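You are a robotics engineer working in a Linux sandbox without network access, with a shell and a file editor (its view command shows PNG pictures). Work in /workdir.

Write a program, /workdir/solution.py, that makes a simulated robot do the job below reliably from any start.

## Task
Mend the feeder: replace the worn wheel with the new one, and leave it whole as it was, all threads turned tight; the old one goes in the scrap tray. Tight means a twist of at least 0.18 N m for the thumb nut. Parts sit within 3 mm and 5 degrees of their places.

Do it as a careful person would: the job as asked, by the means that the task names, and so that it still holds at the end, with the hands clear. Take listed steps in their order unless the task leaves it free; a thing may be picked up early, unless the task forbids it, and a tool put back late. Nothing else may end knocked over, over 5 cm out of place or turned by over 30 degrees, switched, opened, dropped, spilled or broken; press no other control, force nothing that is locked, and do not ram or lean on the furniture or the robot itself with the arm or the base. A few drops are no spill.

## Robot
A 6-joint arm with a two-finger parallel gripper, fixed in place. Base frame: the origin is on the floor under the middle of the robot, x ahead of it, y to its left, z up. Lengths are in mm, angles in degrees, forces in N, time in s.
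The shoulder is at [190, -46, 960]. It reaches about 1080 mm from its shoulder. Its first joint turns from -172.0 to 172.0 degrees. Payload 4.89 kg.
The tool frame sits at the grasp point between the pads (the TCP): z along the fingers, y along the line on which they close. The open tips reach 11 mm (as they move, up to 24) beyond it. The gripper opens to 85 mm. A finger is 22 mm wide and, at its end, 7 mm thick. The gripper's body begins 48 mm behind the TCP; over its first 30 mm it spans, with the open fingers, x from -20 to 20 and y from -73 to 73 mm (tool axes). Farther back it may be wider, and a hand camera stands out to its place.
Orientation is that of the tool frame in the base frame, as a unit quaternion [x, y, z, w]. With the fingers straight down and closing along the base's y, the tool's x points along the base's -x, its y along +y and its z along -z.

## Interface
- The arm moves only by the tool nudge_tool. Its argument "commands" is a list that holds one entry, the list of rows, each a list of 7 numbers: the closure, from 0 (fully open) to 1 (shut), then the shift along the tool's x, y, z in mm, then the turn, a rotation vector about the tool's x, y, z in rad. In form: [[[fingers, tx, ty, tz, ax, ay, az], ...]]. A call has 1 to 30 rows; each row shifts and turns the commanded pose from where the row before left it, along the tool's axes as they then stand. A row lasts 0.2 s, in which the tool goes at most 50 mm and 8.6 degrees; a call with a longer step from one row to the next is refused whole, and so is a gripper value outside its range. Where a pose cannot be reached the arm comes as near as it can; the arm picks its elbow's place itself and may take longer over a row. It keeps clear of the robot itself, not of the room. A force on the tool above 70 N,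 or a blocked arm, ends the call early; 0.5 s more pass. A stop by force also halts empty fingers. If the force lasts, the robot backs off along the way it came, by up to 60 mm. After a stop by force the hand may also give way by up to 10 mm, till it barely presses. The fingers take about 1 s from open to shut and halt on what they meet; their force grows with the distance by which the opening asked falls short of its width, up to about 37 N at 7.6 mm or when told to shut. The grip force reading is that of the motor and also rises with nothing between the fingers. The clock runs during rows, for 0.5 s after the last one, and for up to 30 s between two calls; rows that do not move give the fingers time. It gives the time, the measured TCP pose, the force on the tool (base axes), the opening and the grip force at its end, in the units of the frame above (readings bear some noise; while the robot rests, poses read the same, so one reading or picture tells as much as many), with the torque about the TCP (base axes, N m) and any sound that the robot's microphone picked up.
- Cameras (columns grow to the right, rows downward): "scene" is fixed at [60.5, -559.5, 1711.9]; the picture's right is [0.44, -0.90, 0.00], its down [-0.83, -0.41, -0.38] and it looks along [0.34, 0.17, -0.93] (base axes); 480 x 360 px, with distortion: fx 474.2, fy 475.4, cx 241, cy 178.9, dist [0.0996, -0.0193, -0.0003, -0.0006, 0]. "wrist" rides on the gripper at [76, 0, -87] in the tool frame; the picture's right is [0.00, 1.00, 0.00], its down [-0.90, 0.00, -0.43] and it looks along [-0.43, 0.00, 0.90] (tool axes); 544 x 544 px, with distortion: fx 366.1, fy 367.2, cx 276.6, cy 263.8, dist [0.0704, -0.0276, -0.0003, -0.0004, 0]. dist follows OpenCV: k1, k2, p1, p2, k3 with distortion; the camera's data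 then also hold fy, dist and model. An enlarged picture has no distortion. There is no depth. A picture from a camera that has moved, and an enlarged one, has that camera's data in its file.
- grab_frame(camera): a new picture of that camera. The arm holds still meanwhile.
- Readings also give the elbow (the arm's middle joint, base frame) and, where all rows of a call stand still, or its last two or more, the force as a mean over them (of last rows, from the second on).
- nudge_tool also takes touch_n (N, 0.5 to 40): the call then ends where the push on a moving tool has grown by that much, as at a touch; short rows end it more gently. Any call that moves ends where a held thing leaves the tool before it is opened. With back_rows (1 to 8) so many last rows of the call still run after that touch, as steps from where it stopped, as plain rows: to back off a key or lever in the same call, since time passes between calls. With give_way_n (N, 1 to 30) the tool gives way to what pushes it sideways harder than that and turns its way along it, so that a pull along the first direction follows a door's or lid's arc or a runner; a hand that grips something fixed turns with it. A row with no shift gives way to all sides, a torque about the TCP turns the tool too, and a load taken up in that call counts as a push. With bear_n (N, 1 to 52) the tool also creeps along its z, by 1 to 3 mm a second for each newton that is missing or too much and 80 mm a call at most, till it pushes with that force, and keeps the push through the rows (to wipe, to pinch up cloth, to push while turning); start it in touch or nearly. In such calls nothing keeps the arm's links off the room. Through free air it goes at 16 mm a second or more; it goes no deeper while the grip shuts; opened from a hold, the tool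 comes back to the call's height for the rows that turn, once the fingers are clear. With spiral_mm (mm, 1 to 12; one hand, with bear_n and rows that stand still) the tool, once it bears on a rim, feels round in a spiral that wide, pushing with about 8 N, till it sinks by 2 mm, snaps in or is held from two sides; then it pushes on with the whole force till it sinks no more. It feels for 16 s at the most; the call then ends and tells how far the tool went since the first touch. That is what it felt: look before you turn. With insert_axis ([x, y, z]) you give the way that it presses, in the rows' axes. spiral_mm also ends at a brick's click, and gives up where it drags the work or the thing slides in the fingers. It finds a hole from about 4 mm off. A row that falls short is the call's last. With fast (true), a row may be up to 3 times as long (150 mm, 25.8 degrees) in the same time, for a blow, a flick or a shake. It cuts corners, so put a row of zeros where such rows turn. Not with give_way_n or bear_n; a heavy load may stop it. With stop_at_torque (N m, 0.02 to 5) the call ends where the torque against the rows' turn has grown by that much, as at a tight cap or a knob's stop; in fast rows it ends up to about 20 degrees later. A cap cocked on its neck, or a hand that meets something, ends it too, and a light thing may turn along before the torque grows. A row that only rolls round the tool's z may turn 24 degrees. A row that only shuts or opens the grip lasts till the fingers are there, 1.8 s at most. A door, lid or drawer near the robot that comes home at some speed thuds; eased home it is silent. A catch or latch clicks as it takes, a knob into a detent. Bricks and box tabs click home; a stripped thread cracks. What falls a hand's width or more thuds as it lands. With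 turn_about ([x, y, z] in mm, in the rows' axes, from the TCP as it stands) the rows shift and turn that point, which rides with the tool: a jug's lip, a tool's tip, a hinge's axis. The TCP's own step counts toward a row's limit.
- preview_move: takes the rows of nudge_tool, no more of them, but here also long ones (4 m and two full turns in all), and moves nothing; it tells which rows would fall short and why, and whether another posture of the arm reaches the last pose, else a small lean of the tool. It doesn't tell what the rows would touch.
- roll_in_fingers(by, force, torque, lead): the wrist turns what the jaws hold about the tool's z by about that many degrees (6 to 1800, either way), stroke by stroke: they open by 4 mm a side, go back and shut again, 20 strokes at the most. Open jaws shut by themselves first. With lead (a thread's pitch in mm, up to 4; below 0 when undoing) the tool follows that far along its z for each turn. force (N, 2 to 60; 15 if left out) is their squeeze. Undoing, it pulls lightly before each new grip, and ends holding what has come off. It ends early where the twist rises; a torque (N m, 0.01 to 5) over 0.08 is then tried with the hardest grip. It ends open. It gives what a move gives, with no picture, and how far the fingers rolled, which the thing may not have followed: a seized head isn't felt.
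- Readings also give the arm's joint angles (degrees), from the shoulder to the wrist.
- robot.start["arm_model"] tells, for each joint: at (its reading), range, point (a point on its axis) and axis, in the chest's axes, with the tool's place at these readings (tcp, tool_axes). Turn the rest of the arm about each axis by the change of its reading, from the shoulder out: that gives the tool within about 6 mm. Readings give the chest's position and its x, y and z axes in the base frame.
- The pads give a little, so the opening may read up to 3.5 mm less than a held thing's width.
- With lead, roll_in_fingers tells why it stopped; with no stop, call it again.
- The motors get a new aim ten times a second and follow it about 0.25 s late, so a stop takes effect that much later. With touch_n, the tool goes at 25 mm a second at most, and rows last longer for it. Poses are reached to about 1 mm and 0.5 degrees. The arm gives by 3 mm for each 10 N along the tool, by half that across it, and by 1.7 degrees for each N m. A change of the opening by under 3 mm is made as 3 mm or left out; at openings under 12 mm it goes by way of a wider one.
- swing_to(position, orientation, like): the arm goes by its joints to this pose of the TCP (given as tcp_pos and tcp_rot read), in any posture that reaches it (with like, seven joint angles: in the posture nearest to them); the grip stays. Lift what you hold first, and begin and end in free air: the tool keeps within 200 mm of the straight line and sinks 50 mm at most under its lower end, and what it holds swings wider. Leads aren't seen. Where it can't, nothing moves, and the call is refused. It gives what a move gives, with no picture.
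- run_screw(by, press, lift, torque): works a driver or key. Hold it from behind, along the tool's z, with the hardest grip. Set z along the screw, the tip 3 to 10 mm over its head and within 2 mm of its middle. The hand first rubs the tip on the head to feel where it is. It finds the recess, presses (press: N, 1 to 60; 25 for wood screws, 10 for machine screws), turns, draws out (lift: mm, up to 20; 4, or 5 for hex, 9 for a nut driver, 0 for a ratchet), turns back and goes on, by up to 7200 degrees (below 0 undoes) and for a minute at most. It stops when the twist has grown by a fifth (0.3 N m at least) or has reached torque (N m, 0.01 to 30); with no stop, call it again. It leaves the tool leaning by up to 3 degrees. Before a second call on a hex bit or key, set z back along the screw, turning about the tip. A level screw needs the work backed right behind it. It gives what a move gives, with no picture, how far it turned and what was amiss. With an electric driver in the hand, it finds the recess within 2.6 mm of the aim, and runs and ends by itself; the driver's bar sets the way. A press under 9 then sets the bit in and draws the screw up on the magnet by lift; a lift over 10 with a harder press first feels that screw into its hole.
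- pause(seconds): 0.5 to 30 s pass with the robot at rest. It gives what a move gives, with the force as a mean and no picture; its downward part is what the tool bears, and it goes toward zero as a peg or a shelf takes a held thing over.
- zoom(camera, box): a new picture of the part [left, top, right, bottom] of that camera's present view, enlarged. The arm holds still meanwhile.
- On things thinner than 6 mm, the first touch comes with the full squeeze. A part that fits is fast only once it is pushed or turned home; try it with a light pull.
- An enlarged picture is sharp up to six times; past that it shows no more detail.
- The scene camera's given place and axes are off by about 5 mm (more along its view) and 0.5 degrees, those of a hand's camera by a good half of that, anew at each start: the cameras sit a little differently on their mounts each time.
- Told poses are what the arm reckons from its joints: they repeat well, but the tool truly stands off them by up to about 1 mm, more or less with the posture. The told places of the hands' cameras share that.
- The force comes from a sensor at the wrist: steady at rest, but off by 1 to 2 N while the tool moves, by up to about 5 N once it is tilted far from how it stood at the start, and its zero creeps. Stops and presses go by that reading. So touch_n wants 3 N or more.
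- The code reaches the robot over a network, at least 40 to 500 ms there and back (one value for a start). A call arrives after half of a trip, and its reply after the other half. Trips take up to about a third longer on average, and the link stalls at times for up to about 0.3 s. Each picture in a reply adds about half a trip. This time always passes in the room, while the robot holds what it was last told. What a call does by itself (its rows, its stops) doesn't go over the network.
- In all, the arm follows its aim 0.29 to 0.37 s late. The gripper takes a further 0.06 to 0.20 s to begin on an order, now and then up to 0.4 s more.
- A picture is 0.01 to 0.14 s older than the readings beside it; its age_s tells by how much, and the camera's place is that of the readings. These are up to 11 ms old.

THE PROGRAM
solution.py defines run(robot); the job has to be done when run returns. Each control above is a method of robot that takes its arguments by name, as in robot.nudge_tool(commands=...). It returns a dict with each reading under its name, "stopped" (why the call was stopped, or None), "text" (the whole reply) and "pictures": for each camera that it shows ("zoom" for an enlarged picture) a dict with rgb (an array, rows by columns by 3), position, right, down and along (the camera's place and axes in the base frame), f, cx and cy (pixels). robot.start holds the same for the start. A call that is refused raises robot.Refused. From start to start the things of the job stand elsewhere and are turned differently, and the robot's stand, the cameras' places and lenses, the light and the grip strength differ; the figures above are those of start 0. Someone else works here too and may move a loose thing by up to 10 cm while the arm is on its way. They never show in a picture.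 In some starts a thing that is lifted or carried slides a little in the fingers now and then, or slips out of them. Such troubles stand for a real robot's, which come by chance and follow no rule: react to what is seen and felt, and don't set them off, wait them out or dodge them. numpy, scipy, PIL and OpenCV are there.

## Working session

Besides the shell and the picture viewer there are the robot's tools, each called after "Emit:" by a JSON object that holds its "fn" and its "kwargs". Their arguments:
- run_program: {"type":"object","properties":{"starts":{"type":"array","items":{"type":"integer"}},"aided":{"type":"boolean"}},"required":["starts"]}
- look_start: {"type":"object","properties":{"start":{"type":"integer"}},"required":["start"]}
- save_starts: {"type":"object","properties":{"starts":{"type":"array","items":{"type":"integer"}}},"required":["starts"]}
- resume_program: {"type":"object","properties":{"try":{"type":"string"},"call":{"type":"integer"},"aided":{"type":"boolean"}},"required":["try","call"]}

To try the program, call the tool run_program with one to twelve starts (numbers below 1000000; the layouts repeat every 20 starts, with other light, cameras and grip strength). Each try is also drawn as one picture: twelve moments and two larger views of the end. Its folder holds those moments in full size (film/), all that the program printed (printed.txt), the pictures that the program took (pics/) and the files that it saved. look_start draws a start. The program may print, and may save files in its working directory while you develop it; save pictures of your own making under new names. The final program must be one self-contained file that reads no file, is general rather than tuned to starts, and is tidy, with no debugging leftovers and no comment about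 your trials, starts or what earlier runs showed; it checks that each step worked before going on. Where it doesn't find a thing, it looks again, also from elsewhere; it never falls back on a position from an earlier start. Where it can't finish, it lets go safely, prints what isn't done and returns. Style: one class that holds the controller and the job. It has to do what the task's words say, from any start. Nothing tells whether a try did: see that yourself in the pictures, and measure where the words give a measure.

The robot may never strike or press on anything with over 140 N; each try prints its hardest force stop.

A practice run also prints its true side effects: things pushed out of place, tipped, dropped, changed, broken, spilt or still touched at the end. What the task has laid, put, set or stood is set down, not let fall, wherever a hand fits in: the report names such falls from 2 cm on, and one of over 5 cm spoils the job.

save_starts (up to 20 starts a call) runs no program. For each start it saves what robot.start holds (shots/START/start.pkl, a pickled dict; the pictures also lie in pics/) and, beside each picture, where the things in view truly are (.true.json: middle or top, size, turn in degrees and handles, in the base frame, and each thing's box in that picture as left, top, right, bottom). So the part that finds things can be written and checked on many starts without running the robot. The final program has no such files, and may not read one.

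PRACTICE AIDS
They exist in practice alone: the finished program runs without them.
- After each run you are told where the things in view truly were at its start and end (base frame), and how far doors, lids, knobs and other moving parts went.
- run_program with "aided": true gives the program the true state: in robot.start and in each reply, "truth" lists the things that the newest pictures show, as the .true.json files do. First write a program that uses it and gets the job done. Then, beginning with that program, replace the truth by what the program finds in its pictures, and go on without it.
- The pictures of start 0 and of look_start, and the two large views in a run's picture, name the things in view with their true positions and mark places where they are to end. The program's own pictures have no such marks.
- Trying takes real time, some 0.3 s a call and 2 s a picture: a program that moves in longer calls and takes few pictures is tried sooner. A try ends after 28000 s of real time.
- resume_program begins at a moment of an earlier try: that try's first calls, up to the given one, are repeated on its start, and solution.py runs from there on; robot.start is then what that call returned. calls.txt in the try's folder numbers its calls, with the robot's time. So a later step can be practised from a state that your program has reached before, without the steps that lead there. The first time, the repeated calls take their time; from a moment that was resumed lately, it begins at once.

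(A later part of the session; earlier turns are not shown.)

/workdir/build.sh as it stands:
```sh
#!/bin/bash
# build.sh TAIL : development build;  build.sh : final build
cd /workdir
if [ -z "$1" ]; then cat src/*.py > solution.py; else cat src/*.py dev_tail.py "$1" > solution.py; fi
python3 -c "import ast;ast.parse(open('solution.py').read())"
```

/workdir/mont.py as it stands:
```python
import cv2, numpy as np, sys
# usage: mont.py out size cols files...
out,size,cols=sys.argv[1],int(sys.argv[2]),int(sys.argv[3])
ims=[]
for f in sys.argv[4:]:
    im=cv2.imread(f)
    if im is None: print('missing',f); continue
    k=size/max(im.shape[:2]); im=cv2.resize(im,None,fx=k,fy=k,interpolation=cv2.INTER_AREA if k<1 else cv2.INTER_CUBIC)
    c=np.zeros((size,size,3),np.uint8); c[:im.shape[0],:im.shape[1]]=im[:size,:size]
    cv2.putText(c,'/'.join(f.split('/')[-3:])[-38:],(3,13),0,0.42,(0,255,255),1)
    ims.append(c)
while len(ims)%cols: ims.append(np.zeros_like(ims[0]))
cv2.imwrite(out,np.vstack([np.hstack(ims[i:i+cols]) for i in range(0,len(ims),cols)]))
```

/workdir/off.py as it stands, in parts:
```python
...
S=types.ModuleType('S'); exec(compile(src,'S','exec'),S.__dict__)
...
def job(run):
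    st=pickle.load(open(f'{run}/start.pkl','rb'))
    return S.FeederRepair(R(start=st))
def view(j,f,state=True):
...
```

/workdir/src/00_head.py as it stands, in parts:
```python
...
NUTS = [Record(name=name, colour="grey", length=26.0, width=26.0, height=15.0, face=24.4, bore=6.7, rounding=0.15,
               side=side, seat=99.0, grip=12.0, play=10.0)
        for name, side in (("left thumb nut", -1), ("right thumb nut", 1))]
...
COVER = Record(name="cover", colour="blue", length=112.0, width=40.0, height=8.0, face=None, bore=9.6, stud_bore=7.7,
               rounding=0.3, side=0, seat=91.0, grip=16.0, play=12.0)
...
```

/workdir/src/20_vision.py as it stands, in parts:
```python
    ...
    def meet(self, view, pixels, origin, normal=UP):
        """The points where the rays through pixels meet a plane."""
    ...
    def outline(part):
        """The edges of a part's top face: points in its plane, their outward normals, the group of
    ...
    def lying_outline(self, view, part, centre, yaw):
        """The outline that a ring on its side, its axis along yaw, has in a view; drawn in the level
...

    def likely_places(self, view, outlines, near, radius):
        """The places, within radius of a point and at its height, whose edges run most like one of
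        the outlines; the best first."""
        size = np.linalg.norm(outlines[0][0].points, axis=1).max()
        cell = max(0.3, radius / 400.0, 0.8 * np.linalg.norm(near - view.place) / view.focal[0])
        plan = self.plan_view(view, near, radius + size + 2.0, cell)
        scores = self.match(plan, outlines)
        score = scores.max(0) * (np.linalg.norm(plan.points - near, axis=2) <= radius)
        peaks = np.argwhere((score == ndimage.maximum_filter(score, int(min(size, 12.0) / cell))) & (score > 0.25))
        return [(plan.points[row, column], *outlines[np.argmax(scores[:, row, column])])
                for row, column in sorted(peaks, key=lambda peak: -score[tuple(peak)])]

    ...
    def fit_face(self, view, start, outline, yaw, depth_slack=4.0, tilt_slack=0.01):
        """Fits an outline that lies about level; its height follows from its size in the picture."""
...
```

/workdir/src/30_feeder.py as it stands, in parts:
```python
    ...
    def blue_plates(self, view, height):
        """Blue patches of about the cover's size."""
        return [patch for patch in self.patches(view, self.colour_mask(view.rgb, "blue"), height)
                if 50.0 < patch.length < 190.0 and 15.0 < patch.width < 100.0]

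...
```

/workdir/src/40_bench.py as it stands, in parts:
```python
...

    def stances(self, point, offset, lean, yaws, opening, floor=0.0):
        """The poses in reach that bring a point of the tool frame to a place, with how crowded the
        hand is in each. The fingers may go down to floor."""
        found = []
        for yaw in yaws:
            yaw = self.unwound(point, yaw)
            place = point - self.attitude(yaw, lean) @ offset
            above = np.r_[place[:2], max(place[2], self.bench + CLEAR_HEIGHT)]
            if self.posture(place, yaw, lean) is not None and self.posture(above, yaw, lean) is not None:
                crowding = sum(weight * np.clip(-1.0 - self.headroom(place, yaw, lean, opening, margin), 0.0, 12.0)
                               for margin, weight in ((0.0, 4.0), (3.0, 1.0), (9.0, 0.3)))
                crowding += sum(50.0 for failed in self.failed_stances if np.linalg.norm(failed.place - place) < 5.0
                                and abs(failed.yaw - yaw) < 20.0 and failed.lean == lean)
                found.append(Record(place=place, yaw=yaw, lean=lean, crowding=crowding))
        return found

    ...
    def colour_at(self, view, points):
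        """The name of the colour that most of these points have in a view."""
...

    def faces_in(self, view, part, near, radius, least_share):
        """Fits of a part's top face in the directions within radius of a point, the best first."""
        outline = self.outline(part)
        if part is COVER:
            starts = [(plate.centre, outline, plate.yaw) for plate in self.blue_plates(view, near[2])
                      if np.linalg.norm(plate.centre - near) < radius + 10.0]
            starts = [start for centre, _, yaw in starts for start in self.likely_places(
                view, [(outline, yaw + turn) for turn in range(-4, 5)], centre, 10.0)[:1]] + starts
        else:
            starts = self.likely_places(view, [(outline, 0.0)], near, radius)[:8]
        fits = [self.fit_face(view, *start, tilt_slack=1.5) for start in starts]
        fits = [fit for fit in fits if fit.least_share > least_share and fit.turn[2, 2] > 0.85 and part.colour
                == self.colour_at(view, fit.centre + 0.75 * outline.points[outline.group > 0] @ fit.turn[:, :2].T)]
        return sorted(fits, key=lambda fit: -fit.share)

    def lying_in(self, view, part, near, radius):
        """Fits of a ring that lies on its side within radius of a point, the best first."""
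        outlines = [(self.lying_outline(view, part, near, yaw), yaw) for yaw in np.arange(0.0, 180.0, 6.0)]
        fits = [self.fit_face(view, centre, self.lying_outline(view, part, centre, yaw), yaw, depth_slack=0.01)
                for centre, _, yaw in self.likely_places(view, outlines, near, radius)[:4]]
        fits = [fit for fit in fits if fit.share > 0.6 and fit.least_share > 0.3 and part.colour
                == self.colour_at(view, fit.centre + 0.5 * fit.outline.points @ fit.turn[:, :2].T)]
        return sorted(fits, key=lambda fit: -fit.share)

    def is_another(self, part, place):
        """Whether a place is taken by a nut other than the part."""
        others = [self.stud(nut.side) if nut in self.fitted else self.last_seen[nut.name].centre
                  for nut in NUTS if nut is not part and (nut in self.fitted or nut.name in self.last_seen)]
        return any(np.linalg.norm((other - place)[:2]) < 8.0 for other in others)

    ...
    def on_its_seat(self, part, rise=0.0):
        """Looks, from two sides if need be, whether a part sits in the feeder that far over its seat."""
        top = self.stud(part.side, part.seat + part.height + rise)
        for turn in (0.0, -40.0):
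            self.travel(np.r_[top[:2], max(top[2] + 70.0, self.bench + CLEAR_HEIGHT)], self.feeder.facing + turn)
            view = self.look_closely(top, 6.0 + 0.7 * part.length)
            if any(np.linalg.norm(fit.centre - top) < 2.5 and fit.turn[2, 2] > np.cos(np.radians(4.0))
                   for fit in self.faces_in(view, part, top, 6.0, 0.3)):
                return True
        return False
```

```bash
cd /workdir; cat src/50_handling.py src/60_job.py; cat dev_tail.py d_full.py off.py t12.py
```

```text
    # ------------------------------------------------------------------ taking and putting

    def reach_down(self, place):
        """Brings the open fingers down around a part."""
        self.centre_on(place)
        if not self.move(place, step=4.0, touch_n=5.0) and self.hand_place()[2] > place[2] + 3.0:
            raise InterruptedError("the fingers met something on their way down")
        for _ in range(2):
            if np.linalg.norm(place - self.hand_place()) > 0.6 and not self.now["stopped"]:
                self.move(place, step=2.0, touch_n=5.0)

    def squeeze(self, part, firmly=True):
        self.open_to(0.0 if firmly else part.width - 3.5)
        if not -5.0 < self.now["opening"] - part.width < 2.0 or self.now["finger_force"] < 5.0:
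            raise InterruptedError(f"the fingers did not close on the {part.name}")

    def note_hold(self, part, top, flip=0.0):
        """Notes how a part sits in the fingers: where its top face is in the tool frame, at what lean
        of the hand it is upright, and by how much its own yaw differs from the hand's."""
        offset = self.hand_turn().T @ (top - self.hand_place()) * [1.0, 0.0, 1.0]
        self.held, self.hold = part, Record(offset=offset, lean=self.hand_angles()[1], flip=flip)

    def check_hold(self):
        """Looks how the held part sits in the fingers now. Gives how far it has slid, or None where
        it is not made out."""
        part, hold, outline = self.held, self.hold, self.outline(self.held)
        view = self.look_closely(self.hand_place() + self.hand_turn() @ (hold.offset + 3.0 * UP), 8.0 + 0.6 * part.length)
        top, best = view.tcp + view.tool @ hold.offset, None
        starts = self.likely_places(view, [(outline, self.hand_angles()[0])], top, 10.0)[:2]
        for start, tilt in [(top, 0.0)] + [(start[0], tilt) for tilt in (0.0, -12.0, 12.0) for start in starts]:
            def pose(changes):
                return start + view.tool @ changes[:3], view.tool @ self.attitude(0.0, hold.lean + tilt + changes[3]).T

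            fit = self.fit_outline(view, outline, pose, [3.0, 0.7, 3.0, 8.0])
            if fit.share > (best.share + 0.05 if best else 0.55):
                best, lean = fit, hold.lean + tilt + fit.changes[3]
            if best and best.share > 0.8:
                break
        if best is None:
            return None
        self.hold = Record(offset=view.tool.T @ (best.centre - view.tcp), lean=lean, flip=hold.flip)
        return np.linalg.norm(self.hold.offset - hold.offset) + 0.3 * abs(lean - hold.lean)

    def best_stance(self, part, found, opening):
        """The pose from which to take a loose part: upright and at its middle, where reach and room allow."""
        if found.lying or part is COVER:
            liked, yaws = found.yaw, found.yaw + np.array([0.0, 180.0])
        else:
            liked, yaws = self.feeder.facing, self.feeder.facing + np.arange(0.0, 360.0, 15.0)
        depth = 4.0 if found.lying else min(TIP_REACH - part.grip, part.height - 2.0)
        choices = []
        for lean, aside in [(0.0, 0.0)] + [(lean, aside) for aside in (0.0, -6.0, 6.0) for lean in (0.0, 10.0, 18.0, 26.0, -15.0)][1:]:
            dip = max(0.0, 11.0 * np.tan(np.radians(abs(lean))) + depth + 2.0 - (part.width / 2.0 if found.lying else part.height))
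            offset = np.array([aside, 0.0, self.tip_reach(part.width) - depth + dip])
            for stance in self.stances(found.centre, offset, lean, yaws, opening):
                turn = abs(stance.yaw - self.unwound(found.centre, liked))
                choices.append((stance.crowding + 0.01 * turn + 0.2 * abs(lean) + 6.0 * bool(lean or aside), stance))
            if choices and min(cost for cost, _ in choices) < 6.0:
                break
        if not choices:
            raise RuntimeError(f"the {part.name} is out of reach")
        return min(choices, key=lambda choice: choice[0])[1]

    def grasp(self, part, found):
        """Takes hold of a loose part that has just been found."""
        opening = part.width + 11.0
        stance = self.best_stance(part, found, opening)
        self.open_to(opening)
        self.travel(stance.place + 30.0 * UP, stance.yaw, stance.lean)
        near = self.inspect(part, found.centre, 8.0, 0.4)
        if near is None or near.lying != found.lying:
            self.failed_stances.append(stance)
            raise InterruptedError(f"the {part.name} is not where it was seen")
        if part is COVER:
            self.move(self.hand_place(), stance.yaw + (near.yaw - stance.yaw + 90.0) % 180.0 - 90.0)
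        try:
            self.reach_down(stance.place + near.centre - found.centre)
            self.squeeze(part)
        except InterruptedError:
            self.failed_stances.append(stance)
            raise
        self.note_hold(part, near.centre, 180.0 * (round((found.yaw - stance.yaw) / 180.0) % 2))

    def stand_up(self, part, found):
        """Takes a ring that lies on its side and sets it down leaning so far that it settles on its face."""
        self.grasp(part, found)
        lean = np.radians(abs(RIGHTING_LEAN))
        self.held = Record(name=part.name, length=part.height, width=part.width, height=part.width / 2.0,
                           stand=(part.width * np.cos(lean) + part.height * np.sin(lean)) / 2.0)
        self.hold.lean += RIGHTING_LEAN
        self.move_to_height(self.hand_place()[2] + 22.0, step=8.0)
        self.park()

    def pick_up(self, part):
        found = self.find(part)
        if found.lying:
            self.stand_up(part, found)
            found = self.find(part)
        if found.lying:
            raise InterruptedError(f"the {part.name} still lies on its side")
        self.grasp(part, found)
        self.move_to_height(self.hand_place()[2] + 22.0, step=8.0)
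        self.check_hold()

    def yaw_at_seat(self, part):
        """The hand's yaw for a part in the feeder: the cover is taken across its width, and the fingers
        fit beside the wheel only along the feeder."""
        return self.unwound(self.stud(0), self.feeder.facing - (90.0 if part is COVER else 0.0))

    def set_fitted(self, part, fitted):
        self.fitted = [other for other in self.fitted if other is not part] + [part] * fitted
        self.map.heights = None

    def take_off(self, part):
        """Takes a part off its stud or off the shaft."""
        top = self.stud(part.side, part.seat + part.height)
        if part in NUTS:
            self.unscrew(part)
        else:
            self.open_to(part.width + part.play)
            self.travel(top + (part.grip + 32.0) * UP, self.yaw_at_seat(part))
            self.reach_down(top + part.grip * UP)
            self.squeeze(part)
            self.note_hold(part, top)
        self.set_fitted(part, False)
        if not self.move_to_height(self.bench + STUD_TOP + part.height + part.grip + 8.0, step=4.0, touch_n=45.0):
            self.move_to_height(top[2] + part.grip, step=2.0, touch_n=20.0)
            self.open_to(part.width + part.play)
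            self.set_fitted(part, True)
            raise InterruptedError(f"the {part.name} sticks")
        self.check_hold()
        self.chart(self.look())

    def fetch(self, part):
        """Gets a part into the hand, from wherever it is."""
        if self.held and self.held is not part:
            self.park()
        if not self.held:
            (self.take_off if part in self.fitted else self.pick_up)(part)

    def stance_over(self, spot):
        """The best pose for standing the held part on a spot, or None."""
        yaw, part = self.hand_angles()[0], self.held
        if part is COVER:
            yaws = self.yaw_at_seat(part) + np.array([-30.0, 0.0, 30.0, 60.0, 90.0])
        else:
            yaws = self.bearing(spot) + np.arange(-90.0, 91.0, 30.0) * (1.0 if self.hold.lean < -30.0 else 1.5)
        top = spot + getattr(part, "stand", part.height) * UP
        stances = self.stances(top, self.hold.offset, self.hold.lean, yaws, part.width + 11.0)
        return min(stances, key=lambda stance: stance.crowding + 0.01 * abs(stance.yaw - yaw), default=None)

    def set_down(self, stance):
        """Lowers the held part until it stands, and lets go."""
        part = self.held
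        if self.hand_place()[2] > stance.place[2] + 30.0:
            self.move_to_height(stance.place[2] + 24.0, step=12.0)
        touched = not self.move_to_height(stance.place[2] - 12.0, step=1.8, touch_n=4.0)
        if not touched or self.hand_place()[2] > stance.place[2] + 7.0:
            self.failed_stances.append(stance)
            self.move_to_height(stance.place[2] + 30.0, step=8.0)
            raise InterruptedError(f"the {part.name} did not come to stand where it should")
        self.last_seen[part.name] = Record(centre=self.hand_place() + self.hand_turn() @ self.hold.offset,
                                           yaw=stance.yaw + self.hold.flip)
        self.open_to(part.width + 11.0)
        self.move_to_height(self.hand_place()[2] + 25.0, step=8.0)

    def park(self):
        """Stands the held part on a free spot of the bench."""
        part = self.held
        for _ in range(4):
            choices = ((spot, self.stance_over(spot)) for spot in self.free_spots(part)[:500])
            spot, stance = next((choice for choice in choices if choice[1] and choice[1].crowding < 5.0), (None, None))
            if stance is None:
                break
            self.travel(stance.place + 24.0 * UP, stance.yaw, stance.lean)
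            plan = self.plan_view(self.look(), spot, part.length / 2.0 + 4.0, 1.0)
            if not (self.colour_mask(plan.rgb, "red") & plan.seen).sum() > 150:
                self.set_down(stance)
                self.overlook(spot, CLOSE_HEIGHT)
                return
            self.overlook(spot, CLOSE_HEIGHT)
        raise InterruptedError(f"no free spot was found for the {part.name}")

    def put_on(self, part):
        """Slips the held part onto its stud or the shaft as far as it goes, and lets go."""
        axis, yaw = self.stud(part.side), self.yaw_at_seat(part)
        if part is COVER and self.posture(self.feeder.centre, self.unwound(axis, yaw - self.hold.flip)) is not None:
            yaw = self.unwound(axis, yaw - self.hold.flip)
        entry = self.bench + (SHAFT_TOP if part.seat < COVER.seat else STUD_TOP)
        home = self.bench + part.seat + (THREAD_LENGTH if part in NUTS else 0.0)
        for count in range(4):
            if abs(self.hold.lean) > 6.0 or abs(self.hold.offset[0]) > 4.0 or abs(self.hold.offset[2] - part.grip - 2.0) > 3.5:
                self.park()
                raise InterruptedError(f"the {part.name} needed a better grip")
            place = np.r_[axis[:2], entry + 6.0 + part.height] - self.attitude(yaw, self.hold.lean) @ self.hold.offset
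            (self.move if count else self.travel)(place, yaw, self.hold.lean)
            if (self.check_hold() or 0.0) < 0.6:
                break
        underside = self.hold.offset - part.height * self.attitude(0.0, self.hold.lean)[2]

        def gap():
            return (self.hand_place() + self.hand_turn() @ underside)[2] - home

        self.centre_on(axis, underside)
        for _ in range(4):
            self.move_to_height(self.hand_place()[2] - gap() - 2.5, step=1.5, touch_n=5.0)
            if gap() < 1.5:
                break
            self.send([np.zeros(6)] * 5, bear_n=8.0, spiral_mm=3.0)
        else:
            self.move_to_height(place[2], step=4.0)
            self.park()
            raise InterruptedError(f"the {part.name} did not go on")
        self.last_seen[part.name] = Record(centre=axis, yaw=yaw + self.hold.flip)
        self.open_to(part.width + part.play)
        self.set_fitted(part, True)

    # ------------------------------------------------------------------ the thumb nuts

    def wind_up(self, nut, way):
        """Brings the open fingers around a nut, with the wrist wound back for a full stroke: way is 1
        to tighten and -1 to undo."""
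        rise = np.clip(self.turns_undone[nut.name] * THREAD_PITCH, 0.0, THREAD_LENGTH)
        place = self.stud(nut.side, nut.seat + nut.height + rise + nut.grip)
        yaw = self.posture(place, self.feeder.facing)[0] + way * STROKE_ROWS * ROLL_PER_ROW / 2.0
        self.open_to(nut.width + nut.play)
        if np.linalg.norm(place - self.hand_place()) > 8.0:
            self.travel(place + 20.0 * UP, self.hand_angles()[0])
        self.move(np.r_[place[:2], self.hand_place()[2]], lean=0.0)
        back = self.hand_angles()[0] - yaw
        rows = int(abs(back) / ROLL_PER_ROW) + 1
        self.roll(back / rows, rows)
        self.reach_down(place)

    def unscrew(self, nut):
        """Turns a nut until a light pull lifts it off its thread, and keeps hold of it."""
        for _ in range(12):
            self.wind_up(nut, -1)
            self.squeeze(nut)
            self.roll(-ROLL_PER_ROW, STROKE_ROWS)
            self.turns_undone[nut.name] += STROKE_ROWS * ROLL_PER_ROW / 360.0
            if self.turns_undone[nut.name] * THREAD_PITCH > THREAD_LENGTH - 0.5:
                top = self.stud(nut.side, nut.seat + nut.height + THREAD_LENGTH)
                lifted = self.hand_place()[2] + 8.0
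                if self.move_to_height(lifted, step=0.7, touch_n=7.0):
                    self.turns_undone[nut.name] = THREAD_LENGTH / THREAD_PITCH
                    self.note_hold(nut, top + 8.0 * UP)
                    return
        raise InterruptedError(f"the {nut.name} did not come off")

    def twist(self):
        """The torque that the tool bears about the upright, as a mean of a few readings."""
        readings = []
        for _ in range(3):
            self.rest(1)
            readings.append(self.now["moment"][2])
        return np.mean(readings)

    def tighten(self, nut):
        """Runs a nut down in a light grip, which slips before the thread is strained, then draws it
        up by small steps in a firm one until the twist is well over what counts as tight."""
        for _ in range(14):
            self.wind_up(nut, 1)
            idle = self.twist()
            self.squeeze(nut, firmly=False)
            self.move_to_height(self.hand_place()[2] - 1.0)
            start = self.hand_angles()[0]
            ran_on = self.roll(ROLL_PER_ROW, STROKE_ROWS, stop_at_torque=0.1)
            self.turns_undone[nut.name] -= (start - self.hand_angles()[0]) / 360.0
            if ran_on:
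                continue
            self.squeeze(nut)
            twist = 0.0
            for _ in range(16):
                twist = max(twist, self.twist() - idle)
                if twist > TIGHT + 0.1:
                    break
                self.roll(0.35 if twist > 0.08 else 1.0)
            self.open_to(nut.width + nut.play)
            if twist > TIGHT + 0.04:
                return twist
        raise InterruptedError(f"the {nut.name} did not come tight")

    # ------------------------------------------------------------------ the job

    def attempt(self, step, *parts, tries=6):
        """Runs a step, again if something came in between."""
        for _ in range(tries):
            try:
                return step(*parts)
            except (InterruptedError, self.robot.Refused) as trouble:
                print(f"Trying again: {trouble}.")
                last = trouble
                self.draw_back()
        raise RuntimeError(last)

    def draw_back(self):
        """Unless the hand carries a part, opens it and lifts it out of whatever it was at."""
        try:
            if not self.held:
                self.open_to(max(self.now["opening"] + 5.0, 28.0))
                self.move_to_height(max(self.hand_place()[2], self.bench + CLEAR_HEIGHT), step=12.0)
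        except InterruptedError as trouble:
            print(f"While drawing back: {trouble}.")

    def survey(self):
        """Measures the feeder, maps the bench and makes sure that the tray and the new wheel are there."""
        self.map = None
        self.locate_feeder()
        self.measure_feeder()
        self.open_to(FULL_OPENING)
        self.start_map()
        for point, height in list(self.viewpoints(None))[:4]:
            self.tray_in(self.overlook(point, height))
        if TRAY.name not in self.last_seen:
            self.find_tray()
        self.find(NEW_WHEEL)

    def look_for_fall_back(self, part):
        """A part that left the fingers over the feeder may have dropped onto its seat."""
        if not self.held and part not in self.fitted and part.name in self.last_seen:
            if np.linalg.norm((self.last_seen[part.name].centre - self.stud(part.side))[:2]) < 25.0:
                self.set_fitted(part, self.on_its_seat(part, THREAD_LENGTH if part in NUTS else 0.0))

    def put_aside(self, part):
        self.look_for_fall_back(part)
        if not self.held and part not in self.fitted:
            found = self.find(part)
            if not found.lying and not self.over_box(found.centre, BASE_PLATE, part.length / 2.0):
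                self.overlook(found.centre, CLOSE_HEIGHT)
                return
        self.fetch(part)
        self.park()

    def scrap(self, part):
        self.look_for_fall_back(part)
        for _ in range(4):
            if not self.held:
                self.find_tray()
                if part not in self.fitted and self.in_tray(self.find(part).centre):
                    return
            self.fetch(part)
            spot = np.r_[self.last_seen[TRAY.name].centre[:2], self.bench + TRAY.floor]
            self.map.ground[np.linalg.norm(self.map.points - spot, axis=2) < 38.0] = FREE
            self.map.heights = None
            stance = self.stance_over(spot)
            if stance is None:
                raise RuntimeError("the scrap tray is out of reach")
            self.travel(stance.place + 32.0 * UP, stance.yaw, stance.lean)
            plan = self.plan_view(self.look(), spot, 32.0, 1.0)
            if self.colour_mask(plan.rgb, "red")[plan.seen].mean() > 0.8:
                self.set_down(stance)
            else:
                self.find_tray()
        raise InterruptedError(f"the {part.name} did not get into the tray")

    def refit(self, part):
        self.look_for_fall_back(part)
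        if part not in self.fitted:
            self.fetch(part)
            self.put_on(part)
        if part in NUTS:
            print(f"The {part.name} is drawn up with {self.tighten(part):.2f} N m.")
        self.move_to_height(self.bench + CLEAR_HEIGHT, step=10.0)
        if not self.on_its_seat(part):
            self.set_fitted(part, part in NUTS)
            raise InterruptedError(f"the {part.name} does not sit on its seat")

    def mend(self):
        steps = [("look the work over", self.survey)]
        steps += [(f"take off the {part.name}", self.put_aside, part) for part in (*NUTS, COVER, BUSH)]
        steps += [("put the worn wheel in the scrap tray", self.scrap, WORN_WHEEL)]
        steps += [(f"fit the {part.name}", self.refit, part) for part in (NEW_WHEEL, BUSH, COVER, *NUTS)]
        try:
            while steps:
                self.attempt(*steps[0][1:])
                steps.pop(0)
            print("The feeder is mended.")
        except RuntimeError as trouble:
            print(f"Giving up: {trouble}. Not done: {'; '.join(step[0] for step in steps)}.")
        self.leave()

    def leave(self):
        """Stands down what the hand still holds and lifts the hand clear."""
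        try:
            if self.held:
                self.attempt(lambda: self.held and self.park(), tries=3)
            self.draw_back()
            if self.feeder:
                self.overlook(self.stud(0) - 60.0 * self.heading(self.feeder.facing))
        except (RuntimeError, InterruptedError) as trouble:
            print(f"The hand could not be cleared: {trouble}.")


def run(robot):
    FeederRepair(robot).mend()


import pickle, time, os, traceback, copy
np.set_printoptions(suppress=True, precision=2, linewidth=200)
class Tap:
    """development only: logs calls and saves replies with pictures"""
    def __init__(s, robot):
        s.r=robot; s.start=robot.start; s.Refused=robot.Refused; s.n=0; s.log=open('log.txt','w'); pickle.dump(robot.start,open('start.pkl','wb')); s.last=robot.start
    def note(s,*a): s.log.write('   # '+' '.join(str(x) for x in a).replace('array','').replace('np.float64','').replace('(','').replace(')','')+'\n'); s.log.flush()
    def __getattr__(s, name):
        def f(**kw):
            import sys
            fr=sys._getframe(1); names=[]
            while fr and len(names)<7:
                if fr.f_code.co_name not in ('send','follow','<genexpr>','move','run','<module>','attempt','<lambda>','wrapped','mend','fetch'): names.append(fr.f_code.co_name)
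                if fr.f_code.co_name=='run': break
                fr=fr.f_back
            l=getattr(s.r,name)(**kw); s.n+=1
            if 'time_s' in l: s.last={k:v for k,v in l.items() if k not in ('pictures','truth','heard')}
            ret=l
            if 'time_s' not in l: l={**{k:s.last[k] for k in ('time_s','tcp_pos','tcp_rot','force','moment','opening','finger_force','joint angles')},**{k:v for k,v in l.items() if k in('pictures','truth','stopped','heard')}}
            tag='<'.join(names[:4])
            if l.get('pictures'):
                l2=dict(l); l2['tag']=tag; l2['state']=s.state()
                pickle.dump(l2,open(f'v{s.n:03d}.pkl','wb'))
                cv2.imwrite(f'v{s.n:03d}.jpg',list(l['pictures'].values())[0]['rgb'][...,::-1])
                s.truth=l.get('truth')
            extra={k:v for k,v in l.items() if k not in ('stopped','text','time_s','tcp_pos','tcp_rot','force','moment','opening','finger_force','joint angles','elbow','chest position','chest axes','truth','pictures','mean force') and not k.startswith(('joints allow','stopped'))}
            o={k:v for k,v in kw.items() if k not in('commands','camera','box')}
            if not tag.startswith('rest<look'):
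                s.log.write(f"{s.n} t{l['time_s']} {name[:4]} {tag} p{l['tcp_pos']} j7={l['joint angles'][6]} F{l['force']} Mz{l['moment'][2]} o{l['opening']}/{l['finger_force']:.0f} {o or ''} {(l['stopped'] or '')[:60]} {extra or ''}\n"); s.log.flush()
            if 'heard' in l: print('   [heard]', l['heard'], s.n, l['time_s'], tag)
            return ret
        return f

def tapped(robot):
    tap=Tap(robot); j=FeederRepair(tap)
    tap.state=lambda: dict(mount=j.mount_error.copy(), bench=j.bench, feeder=None if j.feeder is None else dict(vars(j.feeder)), tints=j.bench_tints,
        held=j.held and j.held.name, hold=j.hold and dict(vars(j.hold)), fitted=[p.name for p in j.fitted], ground=j.map and j.map.ground.astype(np.uint8),
        last={k:(v.centre,v.yaw) for k,v in j.last_seen.items()})
    def wrap(name, show):
        g=getattr(j,name)
        def wrapped(*a,**k):
            r=g(*a,**k); tap.note(name,show(r,*a)); return r
        setattr(j,name,wrapped)
    wrap('measure_feeder',lambda r: (j.feeder.centre,round(j.feeder.yaw,2),j.mount_error[:3],np.degrees(j.mount_error[3:])))
    wrap('note_hold',lambda r,p,*a: (p.name,j.hold.offset,round(j.hold.lean,2)))
    wrap('check_hold',lambda r: (j.held.name,r and round(r,2),j.hold.offset,round(j.hold.lean,2)))
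    wrap('inspect',lambda r,p,near,*a: (p.name,near,r and (r.centre-near,'LYING' if r.lying else 'up',round(np.degrees(np.arccos(min(1,r.turn[2,2]))),1))))
    wrap('on_its_seat',lambda r,p,*a: (p.name,r))
    wrap('best_stance',lambda r,p,*a: (p.name,r.place,round(r.yaw),r.lean,round(r.crowding,1)))
    wrap('sightings_on_feeder',lambda r,p: (p.name,r))
    wrap('sightings',lambda r,v,p: (p.name,r))
    wrap('draw_back',lambda r: '')
    return tap,j
def run(robot):
    tap,j=tapped(robot)
    try: j.mend()
    except Exception: print(traceback.format_exc()[-1500:])
import pickle, glob, sys, numpy as np, cv2, importlib, types
np.set_printoptions(suppress=True, precision=2, linewidth=200)
src=''.join(open(f).read() for f in sorted(glob.glob('/workdir/src/*.py')))
S=types.ModuleType('S'); exec(compile(src,'S','exec'),S.__dict__)
from types import SimpleNamespace as R
def job(run):
    st=pickle.load(open(f'{run}/start.pkl','rb'))
    return S.FeederRepair(R(start=st))
def view(j,f,state=True):
    l=pickle.load(open(f,'rb')); j.now=l
    n,p=list(l['pictures'].items())[0]
    if state and l.get('state'):
        s=l['state']; j.mount_error=s['mount']; j.bench=s['bench']; j.feeder=None if s['feeder'] is None else R(**s['feeder'])
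        if 'tints' in s:
            P={p.name:p for p in (*S.NUTS,S.COVER,S.BUSH,S.WORN_WHEEL,S.NEW_WHEEL)}
            j.bench_tints=s['tints']; j.held=P.get(s['held']); j.hold=s['hold'] and R(**s['hold']); j.fitted=[P[k] for k in s['fitted']]
            j.last_seen={k:R(centre=c,yaw=y) for k,(c,y) in s['last'].items()}
            if s['ground'] is not None:
                st=np.arange(-240,241)*2.; j.map=R(points=j.stud(0)+np.stack([*np.meshgrid(st,st),np.zeros((481,481))],-1),ground=s['ground'].astype(int),heights=None)
    v=j.as_view(p,n!='scene')
    if n=='wrist': v.clear-=j.silhouette(v,[v.tcp+so@v.tool.T for so in j.hand_solids()])
    v.tag=l['tag']; v.truth=l.get('truth'); v.file=f
    return v
def draw(j,v,fits,k=3,box=None):
    im=cv2.resize(np.clip(v.rgb[...,::-1],0,255).astype(np.uint8),None,fx=k,fy=k,interpolation=cv2.INTER_CUBIC)
    for f in fits:
        for p in f.rim_pixels: cv2.circle(im,tuple(int(round(x)) for x in (p+.5)*k-.5),1,(0,255,0),-1)
    if box is not None:
        a,b,c,d=[max(0,int(x*k)) for x in box]; im=im[b:d,a:c]
    return im

def showmap(j,marks=()):
    h=j.heights(); im=cv2.applyColorMap(np.clip(h*255/280+40*(h>0),0,255).astype(np.uint8),cv2.COLORMAP_JET); im[h==0]=(90,90,90)
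    for m in marks:
        r,c=j.cells(np.array(m,float)); cv2.circle(im,(int(c),int(r)),6,(255,255,255),1)
    return im[::-1].copy()
from off import *
import time
# offline regression on saved zooms
def T(run,n,part,near=None):
    j=job(run); v=view(j,f'{run}/v{n:03d}.pkl'); j.look_closely=lambda *a: v; t=time.time()
    if 'check_hold' in v.tag:
        r=j.check_hold(); print(n,'hold',part.name,r and round(r,2),j.hold.offset,round(j.hold.lean,2),round(time.time()-t,1))
    else:
        c=j.meet(v,np.array([272,272.]),(j.bench+near+part.height)*S.UP)
        r=j.inspect(part,c,14); print(n,part.name,r and (r.centre,r.lying,round(r.yaw,1),round(np.degrees(np.arccos(min(1,r.turn[2,2]))),1)),round(time.time()-t,1))
r='runs/014_start1'
for n,p in ((118,S.NUT),(191,S.NUT),(216,S.COVER),(240,S.BUSH),(263,S.WORN_WHEEL),(307,S.NEW_WHEEL),(348,S.BUSH),(382,S.COVER)): T(r,n,p)
for n,p,l in ((405,S.NUTS[1],0),(405,S.BUSH,0),(283,S.WORN_WHEEL,4),(296,S.NEW_WHEEL,0),(334,S.BUSH,0),(334,S.NUT,0),(370,S.COVER,0),(375,S.COVER,0),(397,S.COVER,91),(325,S.NEW_WHEEL,61),(361,S.BUSH,77),(413,S.NUT,0),(445,S.NUT,0)): T(r,n,p,l)
r='runs/014_start15'
for n,p,l in ((306,S.BUSH,0),(306,S.NUT,0),(301,S.BUSH,61),(314,S.BUSH,0),(350,S.BUSH,0)): T(r,n,p,l)
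```

```bash
cd /workdir; python3 t12.py; python3 mont.py m.png 400 4 runs/014_start1/v405.jpg runs/014_start1/v334.jpg runs/014_start1/v413.jpg runs/014_start1/v397.jpg runs/014_start15/v306.jpg runs/014_start15/v301.jpg runs/014_start1/v445.jpg runs/014_start1/v296.jpg
```

```text
118 hold left thumb nut 0.42 [ 0.16  0.02 12.3 ] -0.24 0.1
191 hold left thumb nut 0.19 [ 0.19  0.03 12.43] 0.15 0.1
216 hold cover 0.55 [-0.62 -0.14 16.4 ] -0.02 0.2
240 hold spacer bush 0.55 [-0.59  0.04 14.16] -0.22 0.1
263 hold worn wheel 0.16 [-0.19  0.03 14.01] -0.22 0.1
307 hold new wheel 0.49 [ 0.07  0.05 14.17] -0.0 0.1
348 hold spacer bush 0.28 [ 0.71  0.05 13.34] -0.2 0.1
382 hold cover 0.51 [-0.42 -0.1  16.62] -0.08 0.2
405 right thumb nut (array([617.87, 252.37, 765.66]), False, np.float64(0.1), np.float64(6.7)) 0.3
405 spacer bush (array([623.91, 249.42, 748.8 ]), True, np.float64(144.6), np.float64(0.0)) 0.7
283 worn wheel (array([496.79, 220.61, 760.33]), False, np.float64(0.0), np.float64(0.3)) 0.2
296 new wheel (array([632.21, 298.9 , 756.19]), False, np.float64(0.0), np.float64(0.1)) 0.3
334 spacer bush (array([539.18, 454.81, 753.3 ]), False, np.float64(0.0), np.float64(0.2)) 0.1
334 left thumb nut (array([538.64, 459.25, 752.8 ]), True, np.float64(173.1), np.float64(0.0)) 0.5
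370 cover (array([389.51, 345.19, 747.53]), False, np.float64(179.6), np.float64(0.4)) 0.7
375 cover (array([389.39, 344.46, 747.45]), False, np.float64(179.5), np.float64(0.2)) 0.7
397 cover None 0.8
325 new wheel (array([579.59, 354.55, 817.18]), False, np.float64(0.0), np.float64(0.1)) 0.1
361 spacer bush (array([580.03, 354.86, 830.19]), False, np.float64(0.0), np.float64(0.1)) 0.2
413 left thumb nut (array([506.01, 351.9 , 752.8 ]), True, np.float64(0.7), np.float64(0.0)) 0.6
445 left thumb nut None 0.5
306 spacer bush (array([ 627.58, -479.86,  749.2 ]), True, np.float64(52.5), np.float64(0.0)) 0.6
306 left thumb nut (array([ 628.86, -479.12,  753.2 ]), True, np.float64(135.8), np.float64(0.0)) 0.5
301 spacer bush None 1.0
314 spacer bush None 0.9
350 spacer bush None 0.6
```

View /workdir/m.png

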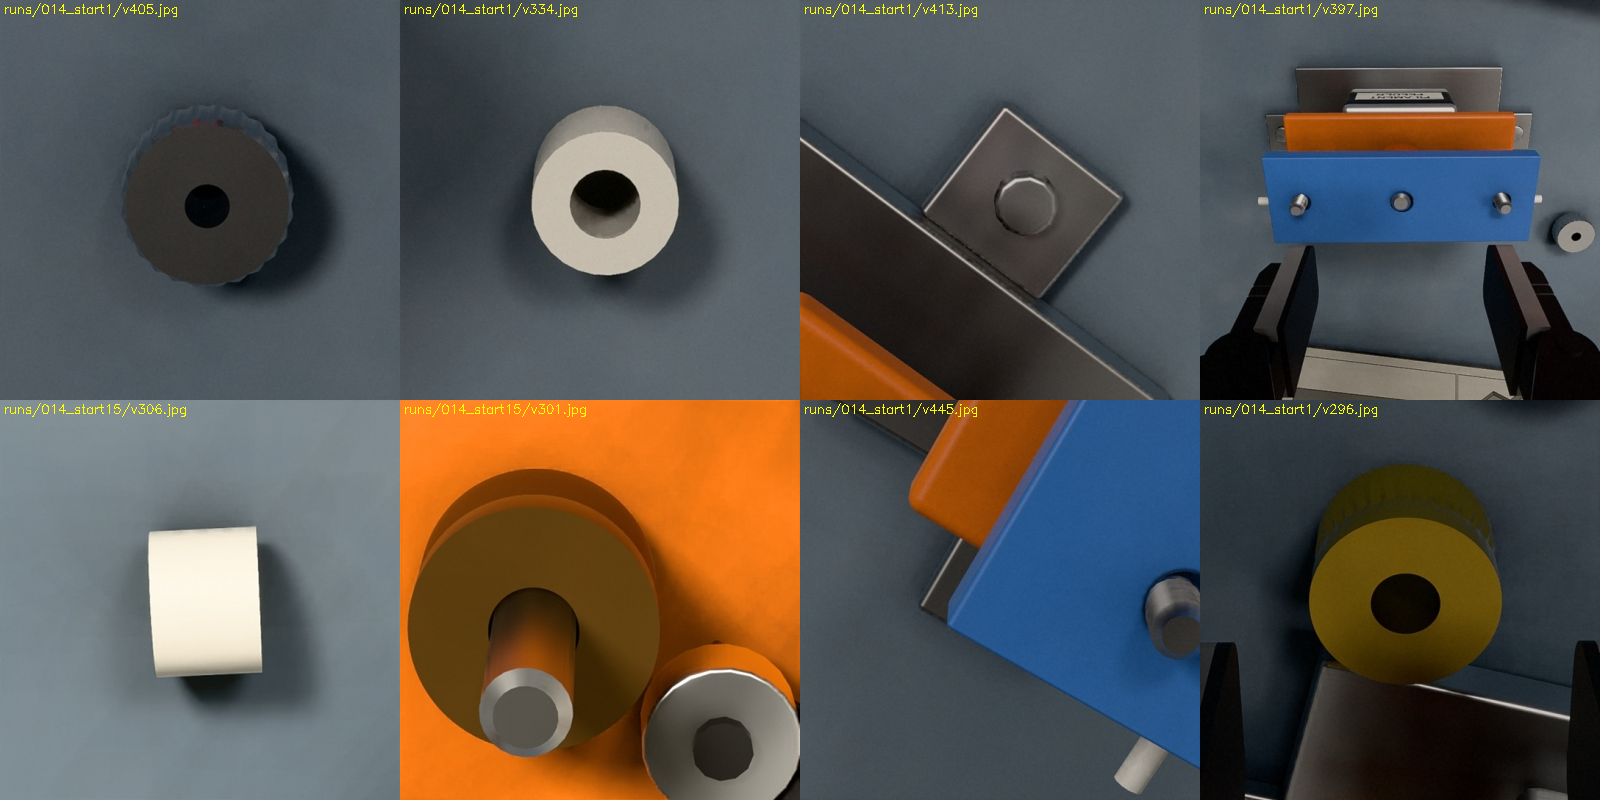

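```bash
cd /workdir; cat > t13.py <<'EOF'
from off import *
import time
def T(run,n,part,near=0):
    j=job(run); v=view(j,f'{run}/v{n:03d}.pkl')
    c=j.meet(v,np.array([272,272.]),(j.bench+near+part.height)*S.UP)
    o=j.outline(part); s=''
    if part is S.COVER:
        for f in j.faces_in(v,part,c,14,0.0): s+=f' face {f.centre} {f.share:.2f}/{f.least_share:.2f}'
    else:
      for st in j.likely_places(v,[(o,0.)],c,14)[:2]:
        for ds,ts in ((0.4,0.01),(4,1.5)):
            f=j.fit_face(v,*st,depth_slack=ds,tilt_slack=ts); s+=f' | {f.centre} {f.share:.2f}/{f.least_share:.2f}'
      c=j.meet(v,np.array([272,272.]),(j.bench+near+part.width/2)*S.UP)
      outlines = [(j.lying_outline(v, part, c, yaw), yaw) for yaw in np.arange(0.0, 180.0, 6.0)]
      for centre,_,yaw in j.likely_places(v, outlines, c, 14)[:2]:
        f=j.fit_face(v, centre, j.lying_outline(v, part, centre, yaw), yaw, depth_slack=0.01); s+=f'\n      lying {f.centre} {f.share:.2f}/{f.least_share:.2f}'
    print(n,part.name,s)
r='runs/014_start1'
for n,p,l in ((405,S.NUTS[1],0),(405,S.BUSH,0),(283,S.WORN_WHEEL,4),(296,S.NEW_WHEEL,0),(334,S.BUSH,0),(334,S.NUT,0),(370,S.COVER,0),(397,S.COVER,91),(413,S.NUT,0)): T(r,n,p,l)
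r='runs/014_start15'
for n,p,l in ((306,S.BUSH,0),(306,S.NUT,0)): T(r,n,p,l)
EOF
python3 t13.py
```

```text
405 right thumb nut  | [620.2  253.57 756.8 ] 0.82/0.77 | [617.87 252.37 765.66] 0.89/0.85 | [622.25 263.53 746.9 ] 0.58/0.27 | [623.75 264.5  741.46] 0.61/0.31
      lying [620.65 259.36 752.8 ] 0.88/0.64
      lying [621.79 253.51 752.8 ] 0.86/0.81
405 spacer bush  | [621.62 265.89 751.06] 0.33/0.32 | [614.92 261.37 775.32] 0.47/0.46
      lying [618.67 261.31 748.8 ] 0.56/0.37
      lying [623.91 249.42 748.8 ] 0.62/0.56
283 worn wheel  | [496.91 220.67 759.89] 0.98/0.98 | [496.79 220.61 760.33] 0.98/0.98 | [495.76 228.93 756.48] 0.47/0.47 | [495.91 229.02 755.91] 0.45/0.38
      lying [496.87 220.83 755.8 ] 0.55/0.32
      lying [496.12 227.99 755.8 ] 0.59/0.52
296 new wheel  | [632.2  298.94 756.12] 0.98/0.97 | [632.21 298.9  756.19] 0.98/0.97 | [632.67 296.18 746.61] 0.42/0.24 | [633.27 288.65 760.57] 0.49/0.44
      lying [633.19 297.83 751.8 ] 0.49/0.40
334 spacer bush  | [539.23 454.86 753.05] 0.99/0.99 | [539.18 454.81 753.3 ] 0.99/0.99
      lying [539.64 455.6  748.8 ] 0.51/0.36
334 left thumb nut  | [537.85 452.78 763.88] 0.67/0.50 | [538.73 453.75 759.84] 0.67/0.38
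      lying [538.64 459.25 752.8 ] 0.93/0.84
370 cover  face [389.51 345.19 747.53] 1.00/1.00 face [389.51 345.19 747.52] 1.00/1.00
397 cover  face [579.13 355.51 838.29] 0.75/0.38 face [579.44 355.45 838.42] 0.74/0.36
413 left thumb nut  | [507.14 353.43 755.04] 0.37/0.37 | [505.28 351.79 763.57] 0.54/0.50
      lying [506.01 351.9  752.8 ] 0.95/0.86
      lying [505.84 336.92 752.8 ] 0.92/0.88
306 spacer bush  | [ 624.12 -474.43  771.41] 0.30/0.18 | [ 624.25 -474.53  770.85] 0.28/0.18
      lying [ 627.58 -479.86  749.2 ] 1.00/1.00
      lying [ 620.66 -492.1   749.2 ] 0.35/0.00
306 left thumb nut  | [ 628.85 -480.32  754.84] 0.61/0.04 | [ 626.72 -478.52  765.13] 0.59/0.08
      lying [ 628.86 -479.13  753.2 ] 0.86/0.75
```

```bash
cd /workdir; python3 - <<'EOF'
import re
p='src/20_vision.py'; s=open(p).read()
s=s.replace('''    def likely_places(self, view, outlines, near, radius):
        """The places, within radius of a point and at its height, whose edges run most like one of
        the outlines; the best first."""''','''    def likely_places(self, view, outlines, near, radius, least_score=0.25):
        """The places, within radius of a point and at its height, whose edges run most like one of
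        the outlines; the best first."""''')
s=s.replace("& (score > 0.25))\n        return [(plan","& (score > least_score))\n        return [(plan")
open(p,'w').write(s)
EOF
cat > t13.py <<'EOF'
from off import *
def T(run,n,part,near=0):
    j=job(run); v=view(j,f'{run}/v{n:03d}.pkl')
    c=j.meet(v,np.array([272,272.]),(j.bench+near+part.width/2)*S.UP)
    outlines = [(j.lying_outline(v, part, c, yaw), yaw) for yaw in np.arange(0.0, 180.0, 6.0)]
    best=max([t for t in np.arange(0,1,.02) if j.likely_places(v, outlines, c, 14,t)],default=0)
    c=j.meet(v,np.array([272,272.]),(j.bench+near+part.height)*S.UP)
    up=max([t for t in np.arange(0,1,.02) if j.likely_places(v, [(j.outline(part),0)], c, 14,t)],default=0)
    print(n,part.name,'lying %.2f up %.2f'%(best,up))
r='runs/014_start1'
for n,p,l in ((405,S.NUTS[1],0),(405,S.BUSH,0),(283,S.WORN_WHEEL,4),(296,S.NEW_WHEEL,0),(334,S.BUSH,0),(334,S.NUT,0),(413,S.NUT,0),(413,S.BUSH,0)): T(r,n,p,l)
r='runs/014_start15'
for n,p,l in ((306,S.BUSH,0),(306,S.NUT,0)): T(r,n,p,l)
EOF
python3 t13.py
```

```text
405 right thumb nut lying 0.46 up 0.84
405 spacer bush lying 0.42 up 0.26
283 worn wheel lying 0.56 up 0.96
296 new wheel lying 0.64 up 0.96
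334 spacer bush lying 0.66 up 0.98
334 left thumb nut lying 0.58 up 0.50
413 left thumb nut lying 0.68 up 0.50
413 spacer bush lying 0.58 up 0.34
306 spacer bush lying 0.94 up 0.44
306 left thumb nut lying 0.56 up 0.48
```

```bash
cd /workdir; python3 - <<'EOF'
p='src/40_bench.py'; s=open(p).read()
old=s[s.index("    def faces_in("):s.index("    def is_another(")]
new='''    def faces_in(self, view, part, near, radius, least_share):
        """Fits of a part's top face in the directions within radius of a point, the best first. The face
        is taken to lie level at the point's height unless another pose fits clearly better."""
        outline = self.outline(part)
        if part is COVER:
            starts = [(plate.centre, outline, plate.yaw) for plate in self.blue_plates(view, near[2])
                      if np.linalg.norm(plate.centre - near) < radius + 10.0]
            starts = [start for centre, _, yaw in starts for start in self.likely_places(
                view, [(outline, yaw + turn) for turn in range(-4, 5)], centre, 10.0)[:1]] + starts
        else:
            starts = self.likely_places(view, [(outline, 0.0)], near, radius, 0.35)[:8]
        fits = []
        for start in starts:
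            level, free = self.fit_face(view, *start, 0.3), self.fit_face(view, *start, tilt_slack=1.5)
            fit = free if free.share > level.share + 0.12 else level
            face = fit.centre + 0.75 * outline.points[outline.group > 0] @ fit.turn[:, :2].T
            if fit.least_share > least_share and fit.turn[2, 2] > 0.85 and self.colour_at(view, face) == part.colour:
                fits.append(fit)
        return sorted(fits, key=lambda fit: -fit.share)

    def lying_in(self, view, part, near, radius):
        """Fits of a ring that lies on its side within radius of a point, the best first."""
        outlines = [(self.lying_outline(view, part, near, yaw), yaw) for yaw in np.arange(0.0, 180.0, 6.0)]
        fits = [self.fit_face(view, centre, self.lying_outline(view, part, centre, yaw), yaw, 0.01)
                for centre, _, yaw in self.likely_places(view, outlines, near, radius, 0.72)[:4]]
        return [fit for fit in fits if fit.share > 0.6 and part.colour
                == self.colour_at(view, fit.centre + 0.5 * fit.outline.points @ fit.turn[:, :2].T)]

'''
s=s.replace(old,new)
s=s.replace('''    def stances(self, point, offset, lean, yaws, opening, floor=0.0):
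        """The poses in reach that bring a point of the tool frame to a place, with how crowded the
        hand is in each. The fingers may go down to floor."""''','''    def stances(self, point, offset, lean, yaws, opening):
        """The poses in reach that bring a point of the tool frame to a place, with how crowded the
        hand is in each."""''')
s=s.replace("np.linalg.norm(fit.centre - top) < 2.5 and","np.linalg.norm(fit.centre - top) < 2.0 and")
s=s.replace("for fit in self.faces_in(view, part, top, 6.0, 0.3)):","for fit in self.faces_in(view, part, top, 6.0, 0.15 if part is COVER else 0.3)):")
open(p,'w').write(s)
EOF
python3 t12.py | tail -19; ./build.sh d_full.py
```

```text
382 hold cover 0.51 [-0.42 -0.1  16.62] -0.08 0.2
405 right thumb nut (array([620.2 , 253.57, 756.8 ]), False, np.float64(-0.0), np.float64(0.0)) 0.8
405 spacer bush None 0.3
283 worn wheel (array([496.92, 220.68, 759.85]), False, np.float64(2.7), np.float64(0.0)) 0.8
296 new wheel (array([632.2 , 298.94, 756.12]), False, np.float64(0.0), np.float64(0.0)) 0.8
334 spacer bush (array([539.28, 454.91, 752.81]), False, np.float64(0.3), np.float64(0.0)) 0.2
334 left thumb nut None 0.5
370 cover (array([389.54, 345.26, 747.19]), False, np.float64(179.5), np.float64(0.0)) 0.8
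375 cover (array([389.48, 344.46, 747.2 ]), False, np.float64(179.5), np.float64(0.0)) 0.8
397 cover None 0.9
325 new wheel (array([579.59, 354.59, 817.09]), False, np.float64(-0.0), np.float64(0.0)) 0.1
361 spacer bush (array([580.03, 354.88, 830.15]), False, np.float64(0.0), np.float64(0.0)) 0.4
413 left thumb nut None 0.5
445 left thumb nut None 0.2
306 spacer bush (array([ 627.58, -479.86,  749.2 ]), True, np.float64(52.5), np.float64(0.0)) 0.5
306 left thumb nut None 0.5
301 spacer bush None 0.4
314 spacer bush None 0.2
350 spacer bush None 0.2
```

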